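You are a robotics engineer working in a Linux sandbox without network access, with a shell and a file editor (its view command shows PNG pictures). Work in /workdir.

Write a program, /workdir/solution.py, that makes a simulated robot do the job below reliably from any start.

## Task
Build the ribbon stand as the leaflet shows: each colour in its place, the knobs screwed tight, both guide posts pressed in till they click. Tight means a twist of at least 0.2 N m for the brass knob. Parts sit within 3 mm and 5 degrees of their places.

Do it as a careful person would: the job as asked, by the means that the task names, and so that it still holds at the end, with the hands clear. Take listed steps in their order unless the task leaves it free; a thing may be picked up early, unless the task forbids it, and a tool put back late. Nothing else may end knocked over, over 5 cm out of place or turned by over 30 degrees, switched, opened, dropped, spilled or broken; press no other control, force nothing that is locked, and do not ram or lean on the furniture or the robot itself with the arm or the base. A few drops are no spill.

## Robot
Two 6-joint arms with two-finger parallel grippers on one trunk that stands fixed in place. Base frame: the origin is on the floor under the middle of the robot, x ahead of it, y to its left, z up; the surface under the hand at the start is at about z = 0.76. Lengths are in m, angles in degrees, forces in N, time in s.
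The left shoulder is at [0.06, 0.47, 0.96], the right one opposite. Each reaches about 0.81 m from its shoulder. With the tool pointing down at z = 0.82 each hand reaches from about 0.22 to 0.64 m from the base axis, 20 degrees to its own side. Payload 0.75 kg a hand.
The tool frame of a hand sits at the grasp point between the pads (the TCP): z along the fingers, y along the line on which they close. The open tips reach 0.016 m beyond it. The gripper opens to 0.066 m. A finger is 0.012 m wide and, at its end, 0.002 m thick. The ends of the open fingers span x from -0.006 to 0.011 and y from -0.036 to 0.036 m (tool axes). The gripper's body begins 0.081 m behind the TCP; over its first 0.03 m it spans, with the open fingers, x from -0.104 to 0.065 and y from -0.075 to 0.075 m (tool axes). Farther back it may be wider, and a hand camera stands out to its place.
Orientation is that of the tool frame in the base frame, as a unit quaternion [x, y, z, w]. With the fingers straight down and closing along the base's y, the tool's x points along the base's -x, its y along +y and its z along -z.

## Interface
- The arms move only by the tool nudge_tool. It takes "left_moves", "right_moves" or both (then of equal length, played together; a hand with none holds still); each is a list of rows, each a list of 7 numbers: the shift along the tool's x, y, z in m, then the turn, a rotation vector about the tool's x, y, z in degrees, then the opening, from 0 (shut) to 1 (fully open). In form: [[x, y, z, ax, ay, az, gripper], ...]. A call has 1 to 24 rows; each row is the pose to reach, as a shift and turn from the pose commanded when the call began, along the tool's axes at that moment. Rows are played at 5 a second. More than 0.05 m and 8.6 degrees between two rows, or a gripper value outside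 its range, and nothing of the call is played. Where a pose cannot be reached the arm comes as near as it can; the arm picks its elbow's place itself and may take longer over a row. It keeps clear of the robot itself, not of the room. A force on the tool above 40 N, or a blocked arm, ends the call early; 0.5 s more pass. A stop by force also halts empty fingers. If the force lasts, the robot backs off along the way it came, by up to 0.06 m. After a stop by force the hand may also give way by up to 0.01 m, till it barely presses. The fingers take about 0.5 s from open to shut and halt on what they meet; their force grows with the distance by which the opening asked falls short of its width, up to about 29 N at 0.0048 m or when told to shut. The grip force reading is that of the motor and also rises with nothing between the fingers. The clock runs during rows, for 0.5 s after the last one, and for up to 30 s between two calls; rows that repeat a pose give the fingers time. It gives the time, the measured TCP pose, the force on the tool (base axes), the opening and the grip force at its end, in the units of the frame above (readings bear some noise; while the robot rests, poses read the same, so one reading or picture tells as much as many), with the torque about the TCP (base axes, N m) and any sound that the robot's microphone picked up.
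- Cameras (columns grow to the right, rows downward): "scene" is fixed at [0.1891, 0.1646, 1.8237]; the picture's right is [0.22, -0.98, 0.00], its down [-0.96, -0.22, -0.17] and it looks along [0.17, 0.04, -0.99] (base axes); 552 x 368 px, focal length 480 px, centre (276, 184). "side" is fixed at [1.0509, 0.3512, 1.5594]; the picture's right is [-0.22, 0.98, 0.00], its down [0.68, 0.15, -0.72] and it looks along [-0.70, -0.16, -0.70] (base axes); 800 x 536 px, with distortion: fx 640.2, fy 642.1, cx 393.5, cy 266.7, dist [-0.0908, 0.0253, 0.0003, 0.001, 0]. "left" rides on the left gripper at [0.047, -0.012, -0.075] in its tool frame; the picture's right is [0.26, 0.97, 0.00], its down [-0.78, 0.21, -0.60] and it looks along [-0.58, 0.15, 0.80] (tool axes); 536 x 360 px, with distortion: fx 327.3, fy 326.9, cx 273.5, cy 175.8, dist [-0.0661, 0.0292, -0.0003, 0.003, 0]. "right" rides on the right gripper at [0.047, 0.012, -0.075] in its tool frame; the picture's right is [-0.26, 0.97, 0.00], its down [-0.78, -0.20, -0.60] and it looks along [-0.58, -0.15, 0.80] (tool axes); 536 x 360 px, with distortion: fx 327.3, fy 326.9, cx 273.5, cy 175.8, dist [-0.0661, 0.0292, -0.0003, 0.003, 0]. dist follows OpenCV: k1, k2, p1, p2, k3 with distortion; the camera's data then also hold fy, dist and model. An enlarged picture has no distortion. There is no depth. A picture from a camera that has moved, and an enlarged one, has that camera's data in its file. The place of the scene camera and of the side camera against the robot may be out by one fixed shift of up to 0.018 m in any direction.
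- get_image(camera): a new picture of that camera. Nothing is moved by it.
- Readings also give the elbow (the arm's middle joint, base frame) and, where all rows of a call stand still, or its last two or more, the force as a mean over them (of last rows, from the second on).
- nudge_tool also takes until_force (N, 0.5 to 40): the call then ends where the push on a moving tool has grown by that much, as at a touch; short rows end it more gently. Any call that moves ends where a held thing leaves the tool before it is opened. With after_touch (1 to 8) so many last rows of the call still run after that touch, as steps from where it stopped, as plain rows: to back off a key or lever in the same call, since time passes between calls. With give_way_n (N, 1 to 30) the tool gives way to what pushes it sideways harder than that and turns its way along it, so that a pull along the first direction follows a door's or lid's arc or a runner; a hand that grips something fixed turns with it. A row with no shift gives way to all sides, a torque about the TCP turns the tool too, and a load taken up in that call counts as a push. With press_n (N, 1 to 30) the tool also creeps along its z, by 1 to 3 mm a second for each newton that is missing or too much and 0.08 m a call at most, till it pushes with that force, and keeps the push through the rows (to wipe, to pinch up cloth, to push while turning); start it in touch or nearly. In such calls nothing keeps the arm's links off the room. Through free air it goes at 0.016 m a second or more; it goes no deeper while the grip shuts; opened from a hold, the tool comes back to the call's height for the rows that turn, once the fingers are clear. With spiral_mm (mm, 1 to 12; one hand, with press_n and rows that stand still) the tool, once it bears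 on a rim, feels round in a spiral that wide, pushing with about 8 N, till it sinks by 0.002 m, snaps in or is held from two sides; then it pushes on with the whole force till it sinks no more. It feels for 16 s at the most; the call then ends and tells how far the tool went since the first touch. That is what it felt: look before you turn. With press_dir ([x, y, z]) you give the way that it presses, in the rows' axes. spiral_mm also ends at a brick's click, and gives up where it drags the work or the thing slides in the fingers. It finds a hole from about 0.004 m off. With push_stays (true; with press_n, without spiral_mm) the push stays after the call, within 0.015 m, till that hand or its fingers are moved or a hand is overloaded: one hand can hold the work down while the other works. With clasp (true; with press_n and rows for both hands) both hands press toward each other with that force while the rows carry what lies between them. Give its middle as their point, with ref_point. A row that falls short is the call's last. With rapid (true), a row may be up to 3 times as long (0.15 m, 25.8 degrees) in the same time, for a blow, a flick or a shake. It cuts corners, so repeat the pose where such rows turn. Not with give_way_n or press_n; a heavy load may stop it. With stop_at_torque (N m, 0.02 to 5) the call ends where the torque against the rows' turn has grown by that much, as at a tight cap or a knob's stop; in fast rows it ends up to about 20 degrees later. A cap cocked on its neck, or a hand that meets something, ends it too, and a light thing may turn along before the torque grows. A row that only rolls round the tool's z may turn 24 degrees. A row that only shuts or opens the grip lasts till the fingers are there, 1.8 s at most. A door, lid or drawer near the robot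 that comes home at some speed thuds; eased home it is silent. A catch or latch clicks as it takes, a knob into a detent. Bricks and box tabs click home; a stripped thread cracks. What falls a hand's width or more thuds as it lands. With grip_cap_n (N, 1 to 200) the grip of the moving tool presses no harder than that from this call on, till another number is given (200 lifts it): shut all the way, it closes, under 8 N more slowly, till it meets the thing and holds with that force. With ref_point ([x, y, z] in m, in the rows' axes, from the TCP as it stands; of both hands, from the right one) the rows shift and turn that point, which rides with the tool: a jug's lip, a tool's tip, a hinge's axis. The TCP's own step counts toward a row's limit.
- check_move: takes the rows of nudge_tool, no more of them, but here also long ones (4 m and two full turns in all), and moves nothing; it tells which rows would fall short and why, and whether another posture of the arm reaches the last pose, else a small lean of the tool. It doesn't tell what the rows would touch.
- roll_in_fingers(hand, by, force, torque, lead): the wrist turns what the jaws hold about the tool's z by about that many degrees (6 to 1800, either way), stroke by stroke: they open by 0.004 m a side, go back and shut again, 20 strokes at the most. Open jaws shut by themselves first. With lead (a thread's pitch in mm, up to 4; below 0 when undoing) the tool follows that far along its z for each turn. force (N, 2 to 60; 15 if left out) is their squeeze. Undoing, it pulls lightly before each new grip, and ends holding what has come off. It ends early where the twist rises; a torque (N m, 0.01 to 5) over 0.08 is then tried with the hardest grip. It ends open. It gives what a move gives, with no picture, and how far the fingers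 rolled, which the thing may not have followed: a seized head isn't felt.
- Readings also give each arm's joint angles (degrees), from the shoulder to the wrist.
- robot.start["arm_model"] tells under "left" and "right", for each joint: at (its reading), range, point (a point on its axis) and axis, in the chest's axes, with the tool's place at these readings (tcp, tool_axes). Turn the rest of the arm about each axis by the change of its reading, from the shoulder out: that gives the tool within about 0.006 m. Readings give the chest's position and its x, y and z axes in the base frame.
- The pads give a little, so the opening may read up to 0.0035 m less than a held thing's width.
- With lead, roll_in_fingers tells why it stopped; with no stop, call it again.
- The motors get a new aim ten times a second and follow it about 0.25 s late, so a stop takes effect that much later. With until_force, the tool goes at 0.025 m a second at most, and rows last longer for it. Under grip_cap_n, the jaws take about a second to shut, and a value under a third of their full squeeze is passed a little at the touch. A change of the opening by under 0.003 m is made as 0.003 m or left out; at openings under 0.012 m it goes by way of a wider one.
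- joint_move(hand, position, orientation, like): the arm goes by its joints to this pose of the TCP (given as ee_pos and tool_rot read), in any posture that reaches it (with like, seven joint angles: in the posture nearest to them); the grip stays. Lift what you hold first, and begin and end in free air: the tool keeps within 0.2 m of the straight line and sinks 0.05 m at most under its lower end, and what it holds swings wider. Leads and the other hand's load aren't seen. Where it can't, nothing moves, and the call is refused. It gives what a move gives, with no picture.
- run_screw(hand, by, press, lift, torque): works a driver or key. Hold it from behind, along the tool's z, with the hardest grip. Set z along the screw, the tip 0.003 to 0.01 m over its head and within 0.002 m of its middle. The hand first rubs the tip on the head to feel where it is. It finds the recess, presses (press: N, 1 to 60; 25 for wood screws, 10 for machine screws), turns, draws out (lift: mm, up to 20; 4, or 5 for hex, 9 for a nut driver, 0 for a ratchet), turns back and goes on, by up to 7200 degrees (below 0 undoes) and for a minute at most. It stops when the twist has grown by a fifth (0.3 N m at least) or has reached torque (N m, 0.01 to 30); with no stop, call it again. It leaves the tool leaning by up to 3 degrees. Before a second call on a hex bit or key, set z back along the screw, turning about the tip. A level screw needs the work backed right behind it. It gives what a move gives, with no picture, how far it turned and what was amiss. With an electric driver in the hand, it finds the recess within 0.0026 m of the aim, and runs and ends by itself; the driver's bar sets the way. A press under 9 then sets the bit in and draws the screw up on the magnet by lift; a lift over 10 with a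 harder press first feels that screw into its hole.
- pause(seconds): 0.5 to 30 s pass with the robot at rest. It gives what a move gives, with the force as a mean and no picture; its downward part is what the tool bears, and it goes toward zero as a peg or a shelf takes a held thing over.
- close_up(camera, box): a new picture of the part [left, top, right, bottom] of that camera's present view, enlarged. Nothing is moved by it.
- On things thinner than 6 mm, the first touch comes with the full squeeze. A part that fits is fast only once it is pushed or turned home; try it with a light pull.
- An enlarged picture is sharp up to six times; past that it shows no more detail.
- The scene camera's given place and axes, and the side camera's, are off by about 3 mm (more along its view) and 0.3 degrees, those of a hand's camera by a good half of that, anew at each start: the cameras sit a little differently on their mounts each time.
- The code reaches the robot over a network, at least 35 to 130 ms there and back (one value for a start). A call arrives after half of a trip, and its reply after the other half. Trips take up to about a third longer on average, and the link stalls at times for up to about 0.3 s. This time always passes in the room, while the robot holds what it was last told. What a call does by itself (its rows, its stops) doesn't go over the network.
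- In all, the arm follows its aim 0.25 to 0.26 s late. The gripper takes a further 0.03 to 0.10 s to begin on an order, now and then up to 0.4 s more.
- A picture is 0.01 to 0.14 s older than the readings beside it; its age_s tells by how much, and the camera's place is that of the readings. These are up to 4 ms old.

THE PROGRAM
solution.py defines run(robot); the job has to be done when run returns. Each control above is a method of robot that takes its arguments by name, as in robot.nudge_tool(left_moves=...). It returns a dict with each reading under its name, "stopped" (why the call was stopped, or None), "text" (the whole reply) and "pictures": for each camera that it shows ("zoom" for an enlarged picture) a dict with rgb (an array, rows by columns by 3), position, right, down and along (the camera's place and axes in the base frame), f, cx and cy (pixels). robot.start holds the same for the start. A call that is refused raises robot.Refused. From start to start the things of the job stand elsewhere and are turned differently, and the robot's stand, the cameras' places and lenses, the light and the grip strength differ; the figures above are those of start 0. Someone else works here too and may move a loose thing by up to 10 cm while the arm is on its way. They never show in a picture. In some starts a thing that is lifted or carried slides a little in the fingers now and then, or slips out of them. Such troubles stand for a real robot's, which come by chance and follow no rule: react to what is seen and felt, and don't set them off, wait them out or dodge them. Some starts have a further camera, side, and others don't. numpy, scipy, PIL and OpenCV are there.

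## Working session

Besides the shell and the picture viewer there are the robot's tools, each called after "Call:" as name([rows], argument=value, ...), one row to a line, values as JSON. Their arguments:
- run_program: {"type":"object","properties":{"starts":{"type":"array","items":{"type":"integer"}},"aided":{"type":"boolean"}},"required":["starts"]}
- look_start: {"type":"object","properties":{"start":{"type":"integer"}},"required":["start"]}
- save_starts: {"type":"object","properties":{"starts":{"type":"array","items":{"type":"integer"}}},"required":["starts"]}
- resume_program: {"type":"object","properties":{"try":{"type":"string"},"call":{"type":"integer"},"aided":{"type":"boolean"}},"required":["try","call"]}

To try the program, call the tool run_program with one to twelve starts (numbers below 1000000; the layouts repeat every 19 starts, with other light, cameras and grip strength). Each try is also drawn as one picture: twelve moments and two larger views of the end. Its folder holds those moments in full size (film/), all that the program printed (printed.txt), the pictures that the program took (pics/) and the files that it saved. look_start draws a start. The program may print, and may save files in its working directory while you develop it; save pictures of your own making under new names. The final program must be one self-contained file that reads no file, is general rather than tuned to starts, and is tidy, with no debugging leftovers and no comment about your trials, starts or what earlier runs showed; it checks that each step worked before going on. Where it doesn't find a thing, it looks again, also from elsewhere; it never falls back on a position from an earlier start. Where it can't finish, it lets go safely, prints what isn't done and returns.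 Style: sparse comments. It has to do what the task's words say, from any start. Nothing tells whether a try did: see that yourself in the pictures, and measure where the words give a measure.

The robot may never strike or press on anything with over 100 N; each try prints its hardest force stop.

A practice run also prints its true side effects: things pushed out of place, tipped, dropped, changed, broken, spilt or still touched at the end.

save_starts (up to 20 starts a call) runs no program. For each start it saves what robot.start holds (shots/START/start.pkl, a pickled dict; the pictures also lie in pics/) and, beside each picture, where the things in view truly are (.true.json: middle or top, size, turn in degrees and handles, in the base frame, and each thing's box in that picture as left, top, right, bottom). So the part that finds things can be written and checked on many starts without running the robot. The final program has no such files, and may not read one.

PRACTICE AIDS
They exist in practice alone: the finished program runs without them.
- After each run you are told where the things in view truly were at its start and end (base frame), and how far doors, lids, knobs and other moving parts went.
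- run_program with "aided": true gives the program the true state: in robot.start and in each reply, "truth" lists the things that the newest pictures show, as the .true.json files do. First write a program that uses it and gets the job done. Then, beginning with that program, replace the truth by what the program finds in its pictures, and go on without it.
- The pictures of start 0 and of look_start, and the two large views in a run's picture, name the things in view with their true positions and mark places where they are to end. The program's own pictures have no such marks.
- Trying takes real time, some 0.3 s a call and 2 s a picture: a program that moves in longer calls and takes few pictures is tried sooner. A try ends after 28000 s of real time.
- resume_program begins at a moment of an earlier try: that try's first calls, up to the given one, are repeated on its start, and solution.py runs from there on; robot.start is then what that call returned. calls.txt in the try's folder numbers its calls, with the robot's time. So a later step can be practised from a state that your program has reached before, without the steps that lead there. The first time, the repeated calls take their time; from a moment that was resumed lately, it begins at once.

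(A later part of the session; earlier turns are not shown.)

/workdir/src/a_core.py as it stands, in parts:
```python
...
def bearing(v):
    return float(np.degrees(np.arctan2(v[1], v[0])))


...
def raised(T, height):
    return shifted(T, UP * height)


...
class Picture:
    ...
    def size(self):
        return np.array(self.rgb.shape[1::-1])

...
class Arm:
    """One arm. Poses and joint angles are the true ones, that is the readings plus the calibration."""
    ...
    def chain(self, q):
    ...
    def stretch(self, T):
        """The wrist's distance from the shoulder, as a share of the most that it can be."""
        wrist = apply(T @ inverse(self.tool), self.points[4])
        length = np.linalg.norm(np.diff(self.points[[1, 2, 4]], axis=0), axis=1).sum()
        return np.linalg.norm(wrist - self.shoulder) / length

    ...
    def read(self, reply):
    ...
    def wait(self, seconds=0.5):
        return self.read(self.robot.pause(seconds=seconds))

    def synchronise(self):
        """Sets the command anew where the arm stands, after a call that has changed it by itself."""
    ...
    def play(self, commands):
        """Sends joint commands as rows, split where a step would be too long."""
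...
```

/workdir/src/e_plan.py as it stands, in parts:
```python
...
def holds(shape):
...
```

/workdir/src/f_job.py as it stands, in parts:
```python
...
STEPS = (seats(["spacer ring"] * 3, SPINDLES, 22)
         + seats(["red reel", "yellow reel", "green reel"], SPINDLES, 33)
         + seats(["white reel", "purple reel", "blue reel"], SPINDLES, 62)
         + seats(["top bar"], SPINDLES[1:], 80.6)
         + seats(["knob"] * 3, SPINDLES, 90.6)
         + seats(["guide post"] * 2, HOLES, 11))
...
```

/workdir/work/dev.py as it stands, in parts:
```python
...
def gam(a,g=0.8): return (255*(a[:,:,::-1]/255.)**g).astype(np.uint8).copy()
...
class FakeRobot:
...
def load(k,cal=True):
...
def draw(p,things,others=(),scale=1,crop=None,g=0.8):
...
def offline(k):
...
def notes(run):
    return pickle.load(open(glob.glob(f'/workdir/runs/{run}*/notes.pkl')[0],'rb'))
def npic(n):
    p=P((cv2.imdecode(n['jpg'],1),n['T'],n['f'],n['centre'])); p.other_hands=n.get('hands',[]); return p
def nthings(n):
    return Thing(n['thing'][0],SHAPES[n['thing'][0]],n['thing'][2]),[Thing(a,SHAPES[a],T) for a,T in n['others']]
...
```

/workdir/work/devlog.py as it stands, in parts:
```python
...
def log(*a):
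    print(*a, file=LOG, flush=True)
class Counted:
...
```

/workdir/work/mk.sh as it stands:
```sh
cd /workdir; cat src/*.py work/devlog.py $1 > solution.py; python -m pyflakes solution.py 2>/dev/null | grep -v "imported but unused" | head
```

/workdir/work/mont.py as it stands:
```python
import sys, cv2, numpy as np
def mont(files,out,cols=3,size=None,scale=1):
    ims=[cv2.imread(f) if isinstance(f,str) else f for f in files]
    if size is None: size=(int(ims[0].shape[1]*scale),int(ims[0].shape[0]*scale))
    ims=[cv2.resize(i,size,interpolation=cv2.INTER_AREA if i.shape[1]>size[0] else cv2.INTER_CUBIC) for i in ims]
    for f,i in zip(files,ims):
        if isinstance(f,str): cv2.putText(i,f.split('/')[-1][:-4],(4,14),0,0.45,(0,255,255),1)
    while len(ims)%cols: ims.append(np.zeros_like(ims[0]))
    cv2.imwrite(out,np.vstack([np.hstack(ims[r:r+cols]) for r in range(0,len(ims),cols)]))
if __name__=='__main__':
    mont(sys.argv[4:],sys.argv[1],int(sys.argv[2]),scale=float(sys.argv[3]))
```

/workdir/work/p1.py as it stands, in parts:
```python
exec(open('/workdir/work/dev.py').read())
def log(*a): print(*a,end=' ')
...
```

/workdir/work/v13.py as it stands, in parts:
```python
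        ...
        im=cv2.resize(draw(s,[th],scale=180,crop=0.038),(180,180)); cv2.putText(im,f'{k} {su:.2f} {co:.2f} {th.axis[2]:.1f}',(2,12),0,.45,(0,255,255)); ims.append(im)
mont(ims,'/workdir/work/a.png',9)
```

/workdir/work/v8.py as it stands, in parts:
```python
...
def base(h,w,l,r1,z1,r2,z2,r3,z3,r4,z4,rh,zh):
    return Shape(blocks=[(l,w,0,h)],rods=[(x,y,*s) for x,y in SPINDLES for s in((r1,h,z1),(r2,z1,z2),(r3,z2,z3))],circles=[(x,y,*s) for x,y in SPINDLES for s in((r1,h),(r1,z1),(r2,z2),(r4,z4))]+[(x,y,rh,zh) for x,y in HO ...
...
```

```bash
cd /workdir/runs/025_start1905; sed -n 158,182p log.txt | cut -c1-200; echo ...; sed -n 250,294p log.txt | cut -c1-200; echo ...;  sed -n 426,480p log.txt | cut -c1-200; cd ../025_start1910; echo; sed -n 415,520p log.txt | grep -v "push\|settled" | cut -c1-170
```

```text
STEP white reel False
  SNAP 332 step 506.6
  plan -20 2.4
  #51 fit base 0.55 [ 0.5 -0.4 -0.9] [ 0.1 -0.1 -0. ] 
  #52 fit white reel 0.68 [-0.3  0.2 -0.2] [ 2.4  0.  -0. ] 
  #53 fit blue reel nan [0. 0. 0.] [0. 0. 0.] 
  #54 fit white reel 0.70 [ 0.  -0.3 -0. ] [ 0.2 -0.  -0. ] 
    settled 0 [ 0.32 -0.47] above -0.0 askew 0.02
TROUBLE a pose is out of reach
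  #55 survey
  #56 fit base 0.70 [-0.1  0.1 -0.2] [-0.1 -0.2  0. ] 
  found purple reel [('0.62', [353.0, 37.0, 775.0], '1.00')]
  found blue reel [('0.64', [445.0, 3.0, 774.0], '1.00')]
  found top bar [('0.58', [491.0, 524.0, 779.0], '1.00')]
  found knob [('0.64', [514.0, -145.0, 776.0], '1.00'), ('0.61', [424.0, -145.0, 776.0], '1.00'), ('0.41', [335.0, -118.0, 776.0], '0.98')]
  found guide post [('0.34', [360.0, -59.0, 775.0], '-0.03'), ('0.24', [382.0, -123.0, 796.0], '1.00')]
  found white reel [('0.50', [525.0, -8.0, 775.0], '1.00')]
STEP white reel True
  SNAP 364 step 538.5
  #57 fit base 0.58 [ 0.7 -0.4  0. ] [-0.   0.1 -0. ] 
  #58 fit base 0.61 [-0.2 -0.   0.2] [-0. -0.  0.] 
  #59 fit white reel 0.84 [ -1.3   0.5 -14. ] [ 0.3  0.8 -0. ] 
  seat True [ -1.27   0.05 -13.99] 0.9
TROUBLE the white reel is not in its place
  #60 survey
...
STEP white reel True
  SNAP 509 step 729.2
  #82 fit base 0.59 [ 1.  -0.5 -0.2] [0.  0.3 0. ] 
  #83 fit base 0.64 [-0.2 -0.1  0.4] [ 0.  -0.  -0.1] 
  #84 fit white reel 0.86 [ -1.3   0.6 -14.1] [ 0.3  0.5 -0. ] 
  seat True [ -1.29   0.09 -14.15] 0.5
TROUBLE the white reel is not in its place
  #85 survey
  #86 fit base 0.70 [-0.8  0.5 -0.2] [-0.1 -0.2  0. ] 
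  found purple reel [('0.62', [353.0, 37.0, 774.0], '1.00')]
  found blue reel [('0.64', [445.0, 3.0, 773.0], '1.00')]
  found top bar [('0.57', [491.0, 524.0, 779.0], '1.00')]
  found knob [('0.65', [514.0, -145.0, 776.0], '1.00'), ('0.60', [424.0, -145.0, 776.0], '1.00'), ('0.41', [335.0, -117.0, 776.0], '1.00')]
  found guide post [('0.33', [360.0, -59.0, 775.0], '-0.02'), ('0.24', [381.0, -124.0, 797.0], '1.00')]
  found white reel [('0.50', [525.0, -8.0, 775.0], '1.00')]
STEP white reel True
  SNAP 538 step 766.9
  #87 fit base 0.58 [ 0.9 -0.4 -0.1] [0.  0.2 0. ] 
  #88 fit base 0.63 [-0.2  0.1  0.2] [ 0.1  0.  -0.1] 
  #89 fit white reel 0.33 [-1.6  0.5 -2.6] [-0.  -3.8  0. ] 
  seat False [-0.  0.  0.] 0.0
  plan 20 2.8
  #90 fit base 0.68 [ 0.1 -0.1  0.3] [-0.1 -0.1  0. ] 
  #91 fit white reel 0.62 [0.5 0.2 1.7] [ 1.3 -3.7  0. ] 
  spotted white reel [('0.58', [525.0, -8.0, 777.0], '1.00'), ('0.25', [544.0, -7.0, 795.0], '0.06'), ('0.20', [528.0, 5.0, 793.0], '-0.04')]
  #92 spot white reel
  #93 fit blue reel 0.77 [-0.3  1.1  1.8] [ 1.3  0.3 -0. ] 
  #94 fit white reel 0.65 [-0.1  0.  -1.4] [0.9 1.2 0. ] 
    settled 1 [ 0.34 -1.17] above 1.6 askew 0.05
    settled 2 [-0.32  0.41] above 0.7 askew 0.27
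    sunk 0 above 0.7 beyond -0.00 [10.1 -7.5  0.6]
  gripped 0.0544 32.5 [ 3.18 -1.16 -2.53]
    slid 0.5818657450023819 0.6563812104740288
  #95 held white reel 0.66 [ 2.2 -0.3 -2.3] [-0.7 -1.8 -0.3] G [-2.2 -0.1 19.3] [ 0.38 -0.02 -0.92] w 54.4
  SNAP 565 fetched 816.0
  #96 held white reel 0.68 [-0.1  0.1 -0.1] [-0.2  0.2 -0.1] G [-2.3  0.  19.2] [ 0.38 -0.03 -0.93] w 54.4
  #97 fit base 0.67 [-0.2 -0.  -0.1] [ 0.  -0.   0.1] 
    settled 7 [-0.78  0.02] above 6.5 askew -0.09
    sunk 1 above 0.8 beyond 0.13 [-4.8  2.1  2.5]
  entered -5.2 [-0.59  0.37 13.44]
    lowered [ 0.86 -0.05  1.93]
    sunk 3 above 1.3 beyond 0.75 [-7.8  4.8  9.8]
  #98 fit base 0.70 [ 0.1  0.1 -0. ] [-0.  -0.1 -0. ] 
  #99 fit white reel 0.60 [0.3 0.1 1.9] [ 0.4 -0.1  0. ] 
  seat True [0.18 0.2  1.91] 0.4
...
    tighten j6 -36.1 lag 1.93 twist 0.36 idle -0.03 w 24.8
  #138 fit base 0.26 [-2.7 -2.1 -4.3] [-0.  -0.3 -0.7] 
TROUBLE the base is not where it was
  #139 survey
  #140 fit base 0.19 [-3.2 -2.2  0.2] [ 0.   0.  -3.7] 
  found base 0.46 [441.04 196.72 805.53]
  found guide post [('0.24', [382.0, -124.0, 797.0], '1.00'), ('0.22', [360.0, -61.0, 775.0], '-0.03')]
  found knob [('0.64', [514.0, -145.0, 776.0], '1.00'), ('0.60', [424.0, -145.0, 776.0], '1.00'), ('0.36', [388.0, 833.0, 771.0], '0.18')]
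STEP knob True
  SNAP 859 step 1303.8
  #141 fit base 0.48 [ 1.  -0.4  0.5] [ 0.4  0.4 -0.1] 
  #142 fit base 0.61 [-0.8  0.3  0.9] [-0.3  0.   0. ] 
  #143 fit knob 0.71 [0.1 0.1 1.1] [ -0.2   0.3 -13.7] 
  seat True [0.05 0.17 1.07] 0.3
    settled 0 [-0.55  0.29] above 4.1 askew -0.15
    sunk 1 above 0.4 beyond 0.08 [-1.1 -0.4  3.9]
    regrip [-0.58  0.55 -0.4 ]
    settled 0 [-0.58  0.55] above -0.0 askew 0.00
  HEARD 872 1335.4 ['stopped in row 2 (left hand): the torque grew by the amount asked; the commanded pose is now the measured one'] {}
    tighten j6 0.8 lag 1.66 twist 0.16 idle -0.01 w 26.0
    tighten j6 2.7 lag 1.83 twist 0.25 idle -0.01 w 26.0
    tighten j6 4.1 lag 2.42 twist 0.25 idle -0.01 w 26.0
    tighten j6 6.0 lag 2.54 twist 0.31 idle -0.01 w 26.0
    tighten j6 8.2 lag 2.33 twist 0.32 idle -0.01 w 26.0
    tighten j6 10.0 lag 2.53 twist 0.32 idle -0.01 w 26.0
  #144 fit base 0.66 [ 0.1 -0.  -0.1] [-0.2  0.2  0.1] 
  #145 fit knob 0.59 [-0.1  0.   0.6] [0.3 0.3 1. ] 
  seat True [-0.14 -0.06  0.61] 0.4
STEP knob False
  SNAP 885 step 1348.6
  plan None 15
  relay left -90 10.3 [294.85  60.   771.  ] [1. 0. 0.]
  #146 fit knob 0.31 [-4.8  2.2 -0.1] [ 0.5 -0.1  6. ] 
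  spotted knob [('0.47', [386.0, 841.0, 771.0], '0.55'), ('0.38', [361.0, 865.0, 770.0], '-0.31'), ('0.29', [421.0, 849.0, 766.0], '0.95'), ('0.23', [411.0, 804.0, 770.0], '-0.27')]
  #147 spot knob
  plan None 15
  relay left -45 5.5 [305.   15.  757.5] [0. 0. 1.]
  #148 fit knob 0.24 [-2.9 -6.5 -0.5] [-1.7 -0.9  0.3] 
  spotted knob [('0.39', [392.0, 832.0, 770.0], '0.28'), ('0.35', [404.0, 814.0, 771.0], '-0.12'), ('0.33', [374.0, 875.0, 771.0], '-0.15'), ('0.25', [414.0, 845.0, 768.0], '1.00')]
  #149 spot knob
TROUBLE the knob is not where it was seen
  #150 survey
  #151 fit base 0.77 [ 0.1  0.1 -0.9] [-0. -0. -0.] 
  found guide post [('0.31', [360.0, -61.0, 775.0], '-0.03'), ('0.23', [382.0, -123.0, 796.0], '1.00')]
  found knob [('0.65', [514.0, -145.0, 776.0], '1.00'), ('0.59', [424.0, -145.0, 776.0], '1.00')]
STEP knob True
  SNAP 913 step 1382.0
  #152 fit base 0.66 [0.  0.1 0.8] [-0.   0.   0.1] 
  #153 fit base 0.72 [0.2 0.  0.1] [-0.1 -0.  -0. ] 
  #154 fit knob 0.15 [-0.2 -0.3  0.6] [ 0.2 -0.3 -1.6] 
  seat False [-0.  0.  0.] 0.0
  plan None 6
  relay right 0 0.0 [305.   15.  757.5] [0. 0. 1.]
  #155 fit knob 0.72 [-0.2  0.8 -0.2] [-1.6  0.6  0.2] 
  spotted knob [('0.62', [424.0, -144.0, 777.0], '1.00')]

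    tighten j6 102.2 lag 2.27 twist 0.38 idle 0.02 w 26.3
  #124 fit base 0.72 [ 1.4  0.2 -0.1] [ 0.   0.  -0.1] 
  #125 fit knob 0.50 [-0.  0.  0.] [ 0.6 -1.   4.8] 
  seat True [-0.04  0.03  0.03] 1.2
STEP guide post False
  SNAP 813 step 1443.9
  plan None 6
  #126 fit base 0.70 [ 0.3  0.2 -1.2] [ 0.2 -0.3 -0.3] 
  handover -90 0.5
  #127 fit guide post 0.62 [ 0.3  0.2 -1. ] [ 2.1 -0.7 -0.7] 
  #128 fit guide post 0.69 [ 0.  -0.3  0. ] [-0.1  0.   0.1] 
    sunk 2 above 2.3 beyond 0.61 [-6.8 -7.9 11.8]
  gripped 0.0109 21.0 [-1.76  0.79 -2.61]
  #129 held guide post 0.74 [-0.4 -0.7 -0.4] [-0.   0.3  0.4] G [28.2 -0.6 11.9] [-1.   -0.01 -0.01] w 10.9
  #130 held guide post 0.85 [ 0.1 -0.1 -0.3] [-0.   0.4 -0.3] G [28.3 -0.8 11.4] [-1. -0.  0.] w 10.9
  #131 offered post 0.60 [ 1.  -0.9 -1.3] [0.4 0.1 0.1] 
  #132 offered post 0.72 [-0.2 -0.1 -0.4] [-0.1 -0.2  0.1] 
    sunk 2 above -1.6 beyond 0.11 [-0.7  0.6  2.7]
  gripped 0.0144 [-0.88 -0.14  1.54]
  #133 held guide post 0.73 [-0.2 -0.1  1.1] [-0.1  0.7  0. ] G [ 4.4  0.5 61.5] [-0.02 -0.01 -1.  ] w 14.4
  SNAP 862 fetched 1525.0
  #134 held guide post 0.71 [ 0.2 -0.  -0.1] [-0.   0.5 -0. ] G [ 4.9  0.4 61.4] [-0.03 -0.01 -1.  ] w 14.4
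  #135 fit base 0.75 [-0.6  0.2 -0.2] [ 0.   0.1 -0.1] 
    sunk 2 above 0.8 beyond 0.35 [-4.6  4.1  6.5]
  entered -9.7 [-2.21  2.43  1.3 ]
  #136 fit base 0.65 [ 0.   0.1 -0.1] [-0.   0.   0.2] 
  #137 fit guide post 0.74 [0.2 0.3 1.5] [-0.2  0.9  0. ] 
  seat True [0.29 0.16 1.51] 0.9
    sunk 2 above 4.4 beyond 1.02 [-5.3  3.9 10.3]
  HEARD 887 1559.5 ['heard: snap'] {'heard': 'snap'}
  #138 fit base 0.67 [ 0.3 -0.4  0. ] [-0. -0. -0.] 
  #139 fit guide post 0.75 [0.  0.4 0.5] [-0.4  1.  -0. ] 
  seat True [0.18 0.37 0.51] 1.1
STEP guide post False
  SNAP 891 step 1562.8
  plan None 6
  handover 90 0.7
  #140 fit guide post 0.60 [-0.2 -1.4 -0.9] [-0.2 -0.4  1.6] 
  #141 fit guide post 0.64 [ 0.  -0.2  0.3] [-0.1 -0.8  0.5] 
    sunk 3 above 2.3 beyond 0.72 [-0.5 -1.2 10.5]
  gripped 0.0117 21.5 [-0.88  0.55 -2.84]
    slid 0.8351848838378485 0.9084296058571804
  #142 held guide post 0.91 [-1.1 -1.  -0.7] [ 0.1 -5.8 -1.2] G [-21.1  -0.4   8.7] [ 0.99 -0.02  0.11] w 11.6
  #143 held guide post 0.79 [-0.1 -0.1 -0.2] [ 0.  -0.1 -0.1] G [-21.2  -0.4   8.5] [ 0.99 -0.02  0.11] w 11.3
  #144 offered post 0.67 [3.1 3.4 3.7] [0.5 0.1 0.2] 
  #145 offered post 0.69 [ 0.6  0.2 -0. ] [ 0.4  0.5 -0.1] 
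    sunk 1 above -0.1 beyond -0.08 [-1.2  3.6  1.7]
  gripped 0.0145 [0.44 0.25 0.1 ]
TROUBLE a pose is out of reach
    sunk 2 above 5.3 beyond 0.85 [-3.2  6.   9.1]
  #146 survey
  #147 fit base 0.73 [-0.1  0.3  0.4] [ 0.   0.1 -0. ] 
  found guide post [('0.36', [351.0, -26.0, 775.0], '0.05')]
STEP guide post True
  SNAP 955 step 1658.5
  #148 fit base 0.83 [-0.2 -0.1 -0.5] [0.  0.  0.2] 
  #149 fit base 0.75 [-0.  -0.1 -0. ] [0.  0.  0.3] 
  #150 fit guide post 0.05 [-0.1 -0.1 -0.3] [ 0.2 -0.3 -0. ] 
  seat False [-0.  0.  0.] 0.0
  plan None 6
  handover -90 0.4
  #151 fit guide post 0.69 [ 0.8 -0.9 -0.9] [-1.4  1.3 -1. ] 
  spotted guide post [('0.43', [352.0, -27.0, 774.0], '0.01'), ('0.17', [366.0, -11.0, 774.0], '-0.05'), ('0.16', [334.0, -47.0, 774.0], '0.02')]
  #152 spot guide post
  #153 fit guide post 0.74 [-0.2 -0.3  1. ] [-0.4  0.4  0.1] 
    sunk 2 above 0.7 beyond 0.32 [ 0.6 -0.9  4.7]
  gripped 0.0109 21.5 [-0.25  0.98 -0.94]
  #154 held guide post 0.65 [ 0.2 -0.4 -0.7] [ 0.   0.3 -0.3] G [27.3 -0.6  9.8] [-1.    0.01 -0.01] w 10.9
  #155 held guide post 0.83 [ 0.2 -0.1 -0.2] [ 0.   0.2 -0.1] G [27.5 -0.7  9.5] [-1.    0.01 -0.  ] w 10.9
  #156 offered post 0.61 [ 0.9  0.1 -1.9] [ 0.   0.1 -0. ] 
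  #157 offered post 0.74 [ 0.2 -0.3 -0.9] [-0.4 -0.2 -0. ] 
    sunk 1 above -0.3 beyond -0.08 [-1.8  3.6  1.6]
  gripped 0.0144 [-0.02 -0.28  0.24]
  #158 held guide post 0.75 [-0.  -0.3  0.4] [-0.1  0.5  0. ] G [ 3.6  0.4 62.1] [-0.01 -0.01 -1.  ] w 14.3
  SNAP 1002 fetched 1748.2
  #159 held guide post 0.71 [-0.  -0.1  0.3] [ 0.2  0.1 -0. ] G [ 3.6  0.2 62.4] [-0.02 -0.   -1.  ] w 14.3
  #160 fit base nan [ 0.2 -0.2  0.1] [ 0.  -0.1 -0.1] 
    sunk 2 above 0.7 beyond 0.34 [-3.1  1.7  4.4]
  entered -9.8 [-0.5   1.63  1.19]
  #161 fit base 0.79 [-0.  -0.3 -0. ] [ 0.  0. -0.] 
  #162 fit guide post 0.76 [0.2 0.8 0.5] [-0.6  1.5 -0. ] 
  seat True [0.45 0.68 0.52] 1.6
    sunk 2 above 5.3 beyond 1.02 [-8.9  5.4  9.9]
  HEARD 1034 1789.0 ['heard: snap'] {'heard': 'snap'}
  #163 fit base 0.83 [0.2 0.3 0.1] [ 0.  -0.   0.1] 
  #164 fit guide post 0.75 [0.1 0.6 0. ] [-0.6  1.4  0. ] 
  seat True [0.34 0.49 0.02] 1.5
```

```bash
cd /workdir; cat > work/show.py <<'EOF'
exec(open('/workdir/work/dev.py').read())
N=notes(sys.argv[1]); ims=[]
for i in sys.argv[2:]:
    n=N[int(i)]; p=npic(n)
    if n['thing']:
        t,o=nthings(n)
        im=draw(p,[t],o,scale=536/p.size[0]) if p.size[0]<1000 else draw(p,[t],o,scale=360,crop=0.15)
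    else: im=cv2.resize(gam(p.rgb),(536,360),interpolation=cv2.INTER_AREA)
    pad=np.zeros((360,536,3),np.uint8); pad[:im.shape[0],:im.shape[1]]=im[:360,:536]; im=pad
    cv2.putText(im,f"{i} {n['what']}",(4,14),0,0.5,(0,255,255),1); ims.append(im)
c=3 if len(ims)>4 else 2 if len(ims)>1 else 1
while len(ims)%c: ims.append(ims[0]*0)
cv2.imwrite('/workdir/work/a.png',np.vstack([np.hstack(ims[i:i+c]) for i in range(0,len(ims),c)]))
EOF
python work/show.py 025_start1907 33 34 49 23
```

```text
(no output)
```

View /workdir/work/a.png

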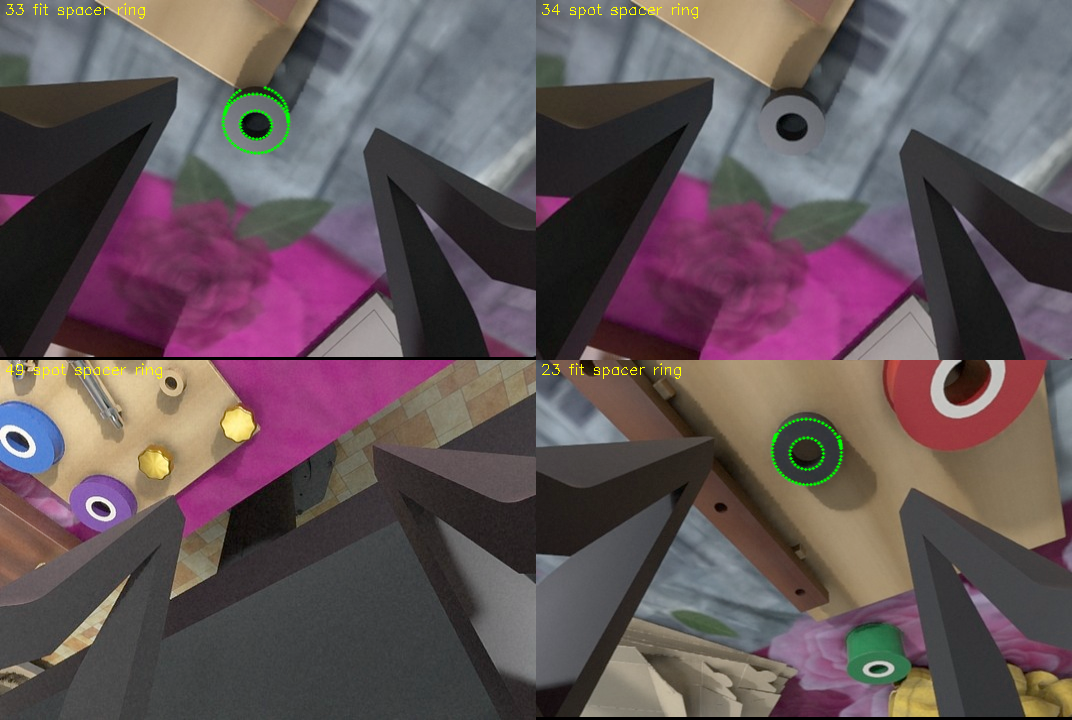

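```bash
cd /workdir; cat work/calall.py; ls work/*.pkl | head -50 | tr '\n' ' '; cat > work/r1.py <<'EOF'
exec(open('/workdir/work/dev.py').read())
for run,call in (('025_start1903',(960,975)),('025_start1910',(915,935))):
    D,L=pickle.load(open(f'/workdir/runs/{run}/data.pkl','rb'))
    st=pickle.load(open(f'/workdir/runs/{run}/ref.pkl','rb'))['start']
    a=Arm(FakeRobot(st),'right')
    last=[d for d in D if d[0]=='right' and call[0]-40<d[1]<call[1]]
    for d in last[-4:]: print(d[1],d[3])
    print(a.limits.T)
for k in range(19):
    j=offline(k); w=j.world
    out=[]
    for seat in STEPS[10:]:
        T=w.base.T@seat.T; h=holds(seat.shape)[0]
        tool=h.tool(T,0)
        out.append('%.3f/%.3f'%(j.left.stretch(raised(tool,0.014)),j.right.stretch(raised(tool,0.014))))
    print(k,np.round(w.base.middle*1000),round(bearing(w.base.T[:3,0])),out)
EOF
OMP_NUM_THREADS=1 python work/r1.py
```

```text
exec(open('/workdir/work/dev.py').read())
src=open('/workdir/work/t_data.py').read(); exec(src[:src.index('VIEWS')])
cv2.setNumThreads(1)
for k in map(int,sys.argv[1:]):
    t=time.time(); arms,O,pics,truth,_=load(k,False)
    try: z=calibrate((arms['left'],arms['right']),O,pics)
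    except Trouble as e: print(k,'TROUBLE',e); continue
    c={n:(a.offset,a.mount,a.shift) for n,a in arms.items()}; c['O']=O.T; c['z']=z
    pickle.dump(c,open(f'/workdir/work/cal{k}.pkl','wb')); print(k,'time',round(time.time()-t),flush=True)
work/ba_005_start0.pkl work/ba_005_start13.pkl work/cal0.pkl work/cal1.pkl work/cal10.pkl work/cal11.pkl work/cal12.pkl work/cal13.pkl work/cal14.pkl work/cal15.pkl work/cal16.pkl work/cal17.pkl work/cal18.pkl work/cal2.pkl work/cal3.pkl work/cal4.pkl work/cal5.pkl work/cal6.pkl work/cal7.pkl work/cal8.pkl work/cal9.pkl work/match_005_start0.pkl work/match_005_start13.pkl work/ncal0.pkl work/ncal13.pkl work/ncal2.pkl work/ncal4.pkl work/ncal7.pkl work/ncal9.pkl work/res_005_start0_left.pkl work/res_005_start0_right.pkl work/res_005_start13_left.pkl work/res_005_start13_right.pkl work/sv0.pkl work/sv1.pkl work/sv10.pkl work/sv11.pkl work/sv12.pkl work/sv13.pkl work/sv14.pkl work/sv15.pkl work/sv16.pkl work/sv17.pkl work/sv18.pkl work/sv2.pkl work/sv3.pkl work/sv4.pkl work/sv5.pkl work/sv6.pkl work/sv7.pkl 951 [46.99 36.23 87.84  2.15 58.64 40.39]
954 [ 40.59  62.99  32.07  60.93 106.76  94.38]
971 [ 40.48  63.58  31.51  60.69 106.9   94.96]
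972 [ 40.46  63.6   30.7   60.88 106.94  95.29]
[[-175. -104.    2. -175. -105. -175.]
 [ 175.   70.  178.  175.  126.  175.]]
930 [ 41.83  63.32  30.86  59.91 105.39  98.61]
931 [ 41.83  63.02  29.22  60.16 106.07 100.3 ]
932 [-52.89  12.41  70.24  18.8  101.75  31.55]
933 [-92.29  -9.31  87.76   1.56  99.75   3.13]
[[-175. -104.    2. -175. -105. -175.]
 [ 175.   70.  178.  175.  126.  175.]]
0 [465. 145. 807.] -10 ['0.754/1.213', '0.868/1.259', '0.987/1.318', '0.851/1.139', '0.964/1.196']
1 [516. 195. 809.] 41 ['0.843/1.227', '0.874/1.355', '0.924/1.484', '0.936/1.264', '0.975/1.395']
2 [401. 279. 806.] 172 ['0.809/1.390', '0.688/1.346', '0.573/1.314', '0.700/1.447', '0.573/1.411']
3 [397. 169. 809.] 154 ['0.906/1.192', '0.780/1.181', '0.658/1.186', '0.804/1.270', '0.674/1.267']
4 [404. 231. 806.] -33 ['0.592/1.357', '0.720/1.334', '0.851/1.325', '0.650/1.241', '0.781/1.225']
5 [446. 203. 806.] -22 ['0.667/1.316', '0.795/1.327', '0.924/1.352', '0.745/1.217', '0.873/1.237']
6 [468. 203. 806.] -86 ['0.782/1.442', '0.852/1.333', '0.936/1.228', '0.727/1.323', '0.814/1.211']
7 [377.  79. 807.] -177 ['0.960/1.121', '0.877/1.042', '0.809/0.975', '0.830/1.145', '0.747/1.077']
8 [411. 254. 806.] 170 ['0.841/1.360', '0.720/1.316', '0.605/1.284', '0.731/1.417', '0.605/1.382']
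9 [464. 158. 806.] 31 ['0.799/1.147', '0.838/1.263', '0.897/1.383', '0.895/1.157', '0.941/1.280']
10 [410. 215. 806.] 21 ['0.656/1.211', '0.719/1.306', '0.800/1.407', '0.755/1.187', '0.822/1.291']
11 [400. 196. 807.] -138 ['0.808/1.368', '0.777/1.241', '0.769/1.117', '0.684/1.325', '0.662/1.202']
12 [389. 195. 805.] -57 ['0.624/1.340', '0.744/1.268', '0.869/1.208', '0.645/1.212', '0.775/1.142']
13 [471. 296. 809.] 25 ['0.662/1.364', '0.743/1.467', '0.839/1.576', '0.763/1.353', '0.846/1.464']
14 [397. 228. 807.] 143 ['0.844/1.245', '0.713/1.266', '0.585/1.300', '0.764/1.340', '0.633/1.366']
15 [459. 302. 809.] -155 ['0.856/1.540', '0.765/1.430', '0.689/1.325', '0.727/1.530', '0.633/1.426']
16 [409. 336. 806.] -15 ['0.520/1.479', '0.646/1.493', '0.776/1.519', '0.583/1.383', '0.712/1.405']
17 [391. 243. 805.] -178 ['0.816/1.354', '0.710/1.287', '0.614/1.231', '0.694/1.392', '0.582/1.334']
18 [418. 209. 806.] 163 ['0.892/1.285', '0.768/1.254', '0.648/1.236', '0.786/1.351', '0.657/1.329']
```

```bash
cd /workdir; (OMP_NUM_THREADS=1 python work/calall.py 0 1 2 3 4 5 6 7 8 9 > work/ca1.txt 2>&1 &) ; OMP_NUM_THREADS=1 python work/calall.py 10 11 12 13 14 15 16 17 18 2>&1 | grep -v "^ " | cut -c1-60 | tail -4; cat > work/r1.py <<'EOF'
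exec(open('/workdir/work/dev.py').read())
j=offline(0); a=j.left
for q3 in (2,5,10,15,20,25,30,35,40,50): 
    q=np.array([0,40,q3,0,60,0.]); print(q3,round(a.stretch(a.chain(q)[0]),4),end='; ')
print(a.points,a.tool[:3,3])
EOF
OMP_NUM_THREADS=1 python work/r1.py; ls work/*.py | tr '\n' ' '
```

```text
calibration 5673 0.63 [ 1.38  0.66 -0.46 -4.32 -1.46  1.04 -
17 time 75
calibration 5115 0.52 [-0.68  0.06  0.41 -0.05  0.14 -2.43 -
18 time 60
2 0.9967; 5 0.9985; 10 0.9999; 15 0.9994; 20 0.997; 25 0.9927; 30 0.9866; 35 0.9785; 40 0.9686; 50 0.9433; [[0.06 0.47 0.91]
 [0.06 0.47 0.96]
 [0.16 0.33 1.21]
 [0.28 0.17 1.19]
 [0.34 0.09 1.18]
 [0.34 0.09 1.07]] [0.34 0.09 0.98]
work/ba.py work/calall.py work/calt.py work/cam.py work/collect1.py work/dev.py work/devlog.py work/fing.py work/fitk.py work/fitk2.py work/fitk3.py work/id1.py work/k1.py work/k2.py work/meas.py work/mont.py work/p1.py work/q1.py work/q2.py work/q3.py work/q4.py work/r1.py work/sfm.py work/show.py work/t1.py work/t2.py work/t_data.py work/t_geo.py work/t_geo2.py work/v1.py work/v10.py work/v11.py work/v12.py work/v13.py work/v2.py work/v3.py work/v4.py work/v5.py work/v6.py work/v7.py work/v8.py work/v9.py 
```

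View /workdir/runs/025_start1905/film.png

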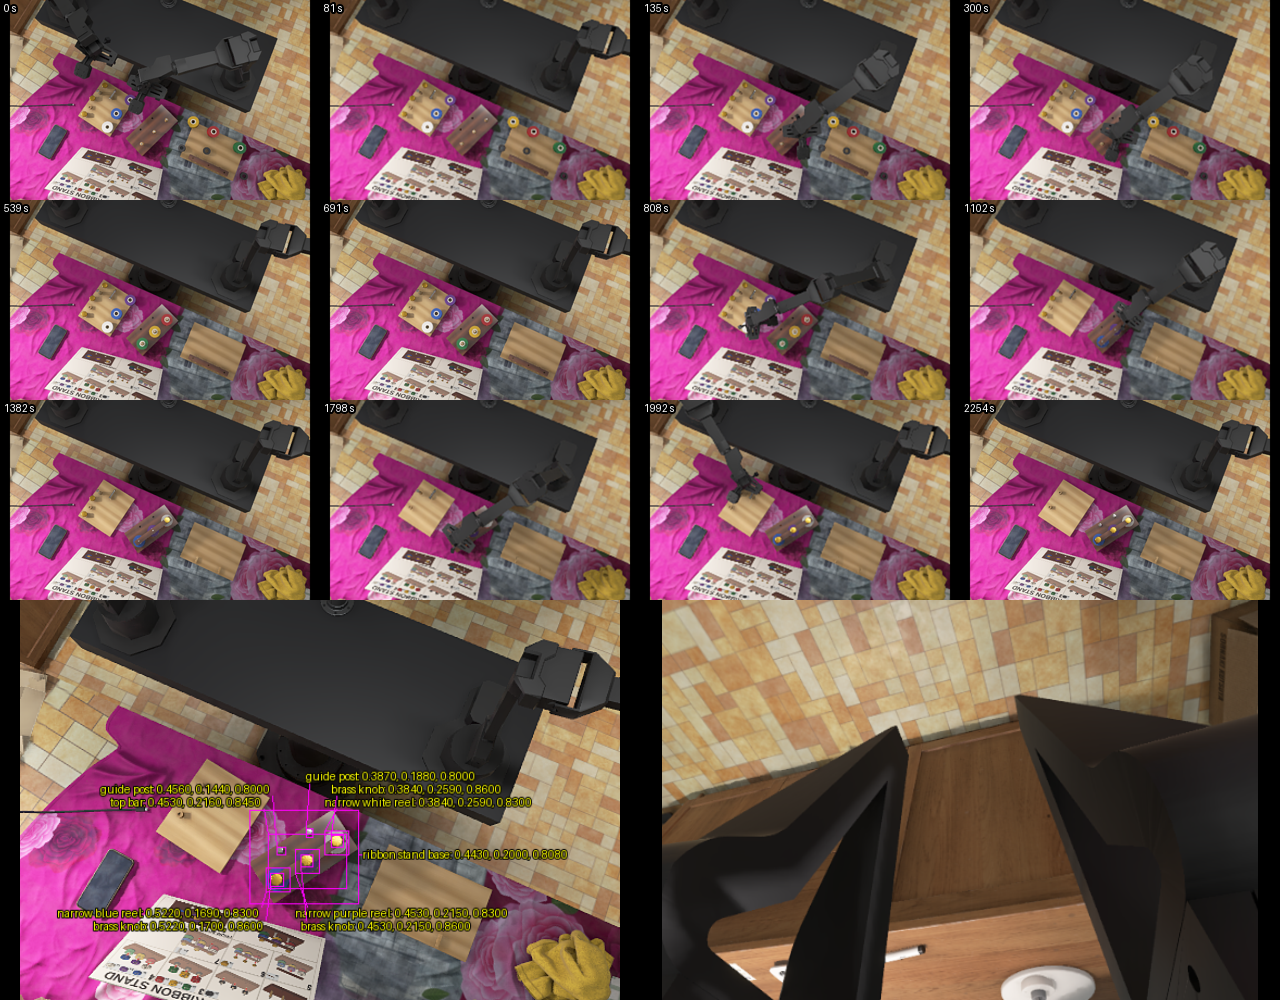

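```bash
cd /workdir; cat > work/dd.py <<'EOF'
import pickle,sys,glob,numpy as np
np.set_printoptions(precision=2,suppress=True,linewidth=190)
D,L=pickle.load(open(glob.glob(f'/workdir/runs/{sys.argv[1]}*/data.pkl')[0],'rb'))
for d in D:
    if int(sys.argv[2])<=d[1]<=int(sys.argv[3]): print(d[0][0],d[1],'q',d[3],'lag',d[3]-d[4],'F',d[5],np.round(d[7][:3,3]*1000,1))
EOF
python work/dd.py 025_start1905 550 564; cat work/v13.py | head -40
```

```text
l 550 q [ 41.99  62.52  27.98  11.32  68.18 159.91] lag [-0.13  1.15 -0.49 -0.05  0.56 -0.04] F [-15.5  13.5   2. ] [524.4  -5.5 854.9]
l 553 q [ 43.21  57.29  47.86   7.26  52.21 159.94] lag [-0.22  3.09  0.5   0.45 -0.03 -0.39] F [ 17.5 -15.6  -3.5] [514.    6.2 805.7]
l 556 q [ 43.28  58.84  44.52   6.86  54.87 160.53] lag [-0.17 -0.18  1.96  0.28 -1.11 -0.19] F [-14.4  13.3   2.1] [515.6   4.4 805.9]
l 557 q [ 43.27  58.9   44.14   6.63  54.95 160.6 ] lag [-0.13  1.54  0.06  0.09  0.46 -0.13] F [ 6.3 -4.9  0.9] [517.    4.1 807.5]
l 558 q [ 43.4   63.72  38.17   6.62  57.33 160.93] lag [-0.16 -0.37  2.38 -0.17 -1.04 -0.06] F [-15.5  15.    2.3] [519.3  -0.6 787.3]
l 559 q [ 43.44  63.94  37.49   6.69  57.07 161.05] lag [-0.08  1.35  0.1  -0.16  0.73  0.06] F [-6.8  5.8  1.1] [521.   -3.2 789.4]
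l 560 q [ 43.42  64.    38.06   6.62  55.95 161.02] lag [-0.1   1.41  0.68  0.32  0.01  0.03] F [10.1 -7.5  0.6] [522.1  -3.5 786.4]
l 561 q [ 43.43  64.03  38.07   6.58  55.71 161.02] lag [-0.09  1.16  0.69  0.28 -0.23  0.03] F [ 8.5 -7.   0.4] [522.6  -4.  786.3]
l 562 q [ 43.43  63.98  37.62   6.42  56.05 160.73] lag [-0.1   1.11  0.23  0.11  0.11 -0.26] F [-7.1  6.4  0.6] [523.7  -4.3 789.3]
l 563 q [ 43.41  63.79  35.68   6.27  59.42 161.06] lag [-0.12  3.83 -0.05  0.25  0.16 -0.14] F [ 4.3 -3.5 -6.8] [522.3  -2.5 799.7]
exec(open('/workdir/work/dev.py').read())
ims=[]
for k in map(int,sys.argv[1:]):
    d=pickle.load(open(f'/workdir/work/sv{k}.pkl','rb')); s=P(d[:4]); truth,z=d[4:]
    F=Finder(s,s,z); known=[Thing(n,KINDS[n][0] if n in KINDS else LEAFLET,T) for n,T in pickle.load(open(f'/workdir/work/world{k}.pkl','rb')) if 'post' not in n]
    for t in known:
        if 'board' not in t.name: F.explain(t)
    f=F.find('guide post',[UPRIGHT,LYING],known,2)
    for m,th,su,co in f[:3]:
        im=cv2.resize(draw(s,[th],scale=180,crop=0.038),(180,180)); cv2.putText(im,f'{k} {su:.2f} {co:.2f} {th.axis[2]:.1f}',(2,12),0,.45,(0,255,255)); ims.append(im)
mont(ims,'/workdir/work/a.png',9)
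```

```bash
cd /workdir; cat > work/r2.py <<'EOF'
import pickle,glob,numpy as np,cv2
np.set_printoptions(precision=2,suppress=True,linewidth=190)
rows=[]
for f in glob.glob('/workdir/runs/025*/data.pkl'):
    D,L=pickle.load(open(f,'rb'))
    for n,j,side,travel,q,lag in L: rows.append((j,side,travel,q[2],lag,n=='left',q[1]))
R=np.array(rows,float)
for j in (1,2,4):
  for side in (0,1):
    print('joint',j,'side',side,end=': ')
    for lo,hi in ((20,35),(35,45),(45,55),(55,65),(65,80),(80,100),(100,130),(130,180)):
        m=(R[:,0]==j)&(R[:,1]==side)&(R[:,3]>=lo)&(R[:,3]<hi)
        if m.sum(): print('[%d] n%d %.2f±%.2f'%(lo,m.sum(),R[m,4].mean(),R[m,4].std()),end='  ')
    print()
m=(R[:,0]==2)&(R[:,3]<55)
print(R[m][np.argsort(R[m][:,3])][:,[2,3,4]].T)
EOF
python work/r2.py
```

```text
joint 1 side 0: [20] n1 3.42±0.00  [35] n19 2.95±0.45  [45] n14 3.07±0.34  [55] n23 2.79±0.49  [65] n25 2.87±0.22  [80] n159 1.91±0.48  [100] n98 1.96±0.35  [130] n9 1.66±0.15  
joint 1 side 1: [20] n6 0.37±1.00  [35] n27 0.61±0.34  [45] n45 0.52±0.34  [55] n57 0.43±0.24  [65] n92 0.35±0.21  [80] n193 0.25±0.19  [100] n202 0.15±0.17  [130] n30 0.02±0.16  
joint 2 side 0: [20] n10 -0.23±2.23  [35] n30 0.48±0.87  [45] n46 0.50±0.70  [55] n56 0.48±0.47  [65] n72 0.53±0.35  [80] n161 0.65±0.30  [100] n87 0.68±0.22  [130] n10 0.68±0.12  
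joint 2 side 1: [35] n16 -0.27±0.83  [45] n16 -0.15±0.61  [55] n21 -0.08±0.32  [65] n13 -0.07±0.44  [80] n139 -0.04±0.33  [100] n155 -0.09±0.26  [130] n12 0.04±0.23  
joint 4 side 0: [20] n3 0.48±0.06  [35] n19 0.57±0.42  [45] n39 0.32±0.40  [55] n50 0.32±0.33  [65] n78 0.31±0.29  [80] n186 0.23±0.26  [100] n215 0.23±0.23  [130] n30 0.14±0.27  
joint 4 side 1: [20] n7 -0.19±1.13  [35] n22 -0.23±0.62  [45] n28 -0.09±0.39  [55] n40 -0.12±0.32  [65] n38 -0.07±0.30  [80] n169 -0.15±0.26  [100] n76 -0.26±0.20  [130] n9 -0.26±0.21  
[[ -1.79 -40.73 -63.38  -1.25  -3.11  -1.23  -8.22 -54.11 -34.06  -0.97  -0.71  -3.31  -2.11  -3.69  -9.85  -5.98 -86.19 -20.32  -7.88  -9.87 -20.   -19.75 -19.74 -20.08 -20.   -19.47
  -20.22 -19.76   1.77 -19.75   1.22  -1.05 -19.34 -62.09  -7.85 -12.58   3.24   4.09  -0.81   3.93   3.25   4.67   3.8    3.58   6.25  -0.86   4.05   4.15   3.    -2.44   3.93   3.14
   -0.77   1.26  -2.6   -5.58  -0.85 -42.48  -8.48  -1.02  -3.76  -7.07 -65.88  -6.49 -73.85   1.28   0.66 -39.28 -59.45  19.67 -59.33 -79.44 -59.44 -59.27 -59.46 -59.16 -59.3  -59.34
  -59.39 -39.55   1.63  -0.76  -1.86   4.     1.2    0.87   1.03   1.32 -37.53   0.84   0.95  -0.67 -24.87  -0.76  -2.61  -0.66  -6.39 -68.88  -1.35 -11.37  -0.79  -2.69  -1.64 -62.36
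  -44.73  -5.15   1.4  -33.95   3.66  -7.5    3.64   2.54  -7.03  -2.99   0.64  -3.56  -6.88  -5.85]
 [ 23.2   27.8   27.98  28.4   28.99  29.22  30.96  32.07  32.12  34.77  35.68  35.95  36.12  36.2   36.22  36.92  37.75  38.17  38.17  38.35  38.47  38.99  39.04  39.04  39.05  39.08
   39.1   39.12  39.33  39.41  39.52  39.66  39.71  40.39  40.47  40.8   41.9   42.06  42.1   42.13  42.16  42.26  42.33  42.52  42.55  42.58  42.62  42.69  42.76  43.04  43.61  43.7
   43.92  43.94  44.44  44.52  45.12  45.25  45.78  45.89  46.05  46.31  46.77  47.01  47.03  47.11  47.24  47.62  47.66  47.86  48.23  48.47  48.53  48.63  48.77  48.79  48.8   48.85
   48.87  49.01  49.13  49.46  49.48  49.52  49.53  49.65  49.73  49.74  50.02  50.1   50.26  50.27  50.75  50.98  50.99  51.1   51.22  51.28  51.61  52.02  52.27  52.89  52.93  52.94
   53.13  53.21  53.25  53.38  53.53  53.6   53.66  53.79  53.99  54.04  54.5   54.75  54.83  54.92]
 [ -3.76  -1.93  -0.49  -1.74   3.41  -0.32   3.91  -1.34  -0.37   0.37  -0.05   0.6    0.13   0.33   3.1    0.48   0.93  -0.1    2.38   0.08  -1.13  -0.71  -0.79   0.27   0.37  -0.8
    0.28   0.68   0.19   0.89  -0.68   1.02  -0.22   0.31   0.63   1.18  -1.48  -1.35   0.63  -1.22  -0.46  -1.1   -0.46  -0.16   0.95   0.34   0.55  -0.81  -0.17   0.65   0.87   1.33
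    0.79  -0.31   0.33   1.96   0.22   0.46   1.22   0.99  -0.81   0.55   0.08   0.27  -2.79  -1.71  -1.31   0.3    0.4    0.5    0.38   0.24   0.52   0.42   1.43   0.64   1.17   0.61
    0.72   1.53  -0.1    1.18   0.66   0.06   0.03  -0.15  -0.03  -0.15   0.88   0.21   0.45   0.99  -0.03  -1.13   1.31   0.6    1.22   0.77   0.37   0.98   0.39   0.75   0.52   0.64
    0.18   0.53  -0.67   0.36  -0.44   0.76   0.57   0.15   0.05   0.98   0.21   0.64   0.58   0.49]]
```

```bash
cd /workdir; cat > work/t3.py <<'EOF'
def run(robot):
    robot = Counted(robot)
    arm = Arm(robot, "left")
    arm.synchronise()
    def show(tag):
        log(tag, "q3 %.2f" % arm.reading[2], "lag", arm.reading - arm.command, "F", arm.force, np.round(1000 * arm.T[:3, 3], 1), "t", robot.time)
    def move(q, rows=4):
        arm.play(list(np.linspace(arm.command, q, rows + 1)[1:]) + [q])
        show("moved")
        for k in range(3):
            arm.wait(0.5); show("   wait")
        arm.play([q] * 3); show("   rows")
        arm.play([q] * 8); show("   rows")
    base = np.array([53.0, 30, 60, 0, 90, 50])
    try:
        move(base)
        for q3 in (45, 39, 45, 30, 24, 30, 20, 16, 30):
            move(base + (q3 - 60) * np.array([0, -0.5, 1, 0, -0.5, 0]))
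    except Exception:
        log(traceback.format_exc())
EOF
sh work/mk.sh work/t3.py
```

```text
(no output)
```

Call:
run_program(starts=[1905])

```text
start 1905: the program ran to its end; ended at 85 s after 61 calls; force stops 0; side effects: none; picture: runs/026_start1905/film.png
truly, at the start (base frame, m): ribbon stand base middle [0.451, 0.203, 0.808], turned -21.0 degrees; spacer ring middle [0.47, 0.706, 0.765], turned -79.0 degrees; wide red reel middle [0.335, 0.486, 0.782], turned -137.0 degrees; narrow white reel middle [0.532, -0.006, 0.776], turned -98.0 degrees; spacer ring middle [0.434, 0.494, 0.773], turned -16.0 degrees; wide yellow reel middle [0.332, 0.378, 0.781], turned 36.0 degrees; narrow purple reel middle [0.36, 0.038, 0.776], turned 147.0 degrees; spacer ring middle [0.472, 0.376, 0.771], turned -115.0 degrees; wide green reel middle [0.354, 0.634, 0.782], turned 51.0 degrees; narrow blue reel middle [0.453, 0.005, 0.776], turned -98.0 degrees; top bar middle [0.494, 0.525, 0.781], turned -90.0 degrees; brass knob middle [0.432, -0.143, 0.778], turned -156.0 degrees; brass knob middle [0.344, -0.116, 0.778], turned -42.0 degrees; brass knob middle [0.522, -0.142, 0.778], turned -158.0 degrees; guide post middle [0.389, -0.122, 0.797], turned -98.0 degrees; guide post middle [0.368, -0.058, 0.776], turned -8.0 degrees
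truly, at the end (base frame, m): ribbon stand base middle [0.451, 0.203, 0.808], turned -21.0 degrees; spacer ring middle [0.47, 0.706, 0.765], turned -79.0 degrees; wide red reel middle [0.335, 0.486, 0.782], turned -137.0 degrees; narrow white reel middle [0.532, -0.006, 0.776], turned -98.0 degrees; spacer ring middle [0.434, 0.494, 0.773], turned -16.0 degrees; wide yellow reel middle [0.332, 0.378, 0.781], turned 36.0 degrees; narrow purple reel middle [0.36, 0.038, 0.776], turned 147.0 degrees; spacer ring middle [0.472, 0.376, 0.771], turned -115.0 degrees; wide green reel middle [0.354, 0.634, 0.782], turned 51.0 degrees; narrow blue reel middle [0.453, 0.005, 0.776], turned -98.0 degrees; top bar middle [0.494, 0.525, 0.781], turned -90.0 degrees; brass knob middle [0.432, -0.143, 0.778], turned -156.0 degrees; brass knob middle [0.344, -0.116, 0.778], turned -42.0 degrees; brass knob middle [0.522, -0.142, 0.778], turned -158.0 degrees; guide post middle [0.389, -0.122, 0.797], turned -98.0 degrees; guide post middle [0.368, -0.058, 0.776], turned -8.0 degrees
```

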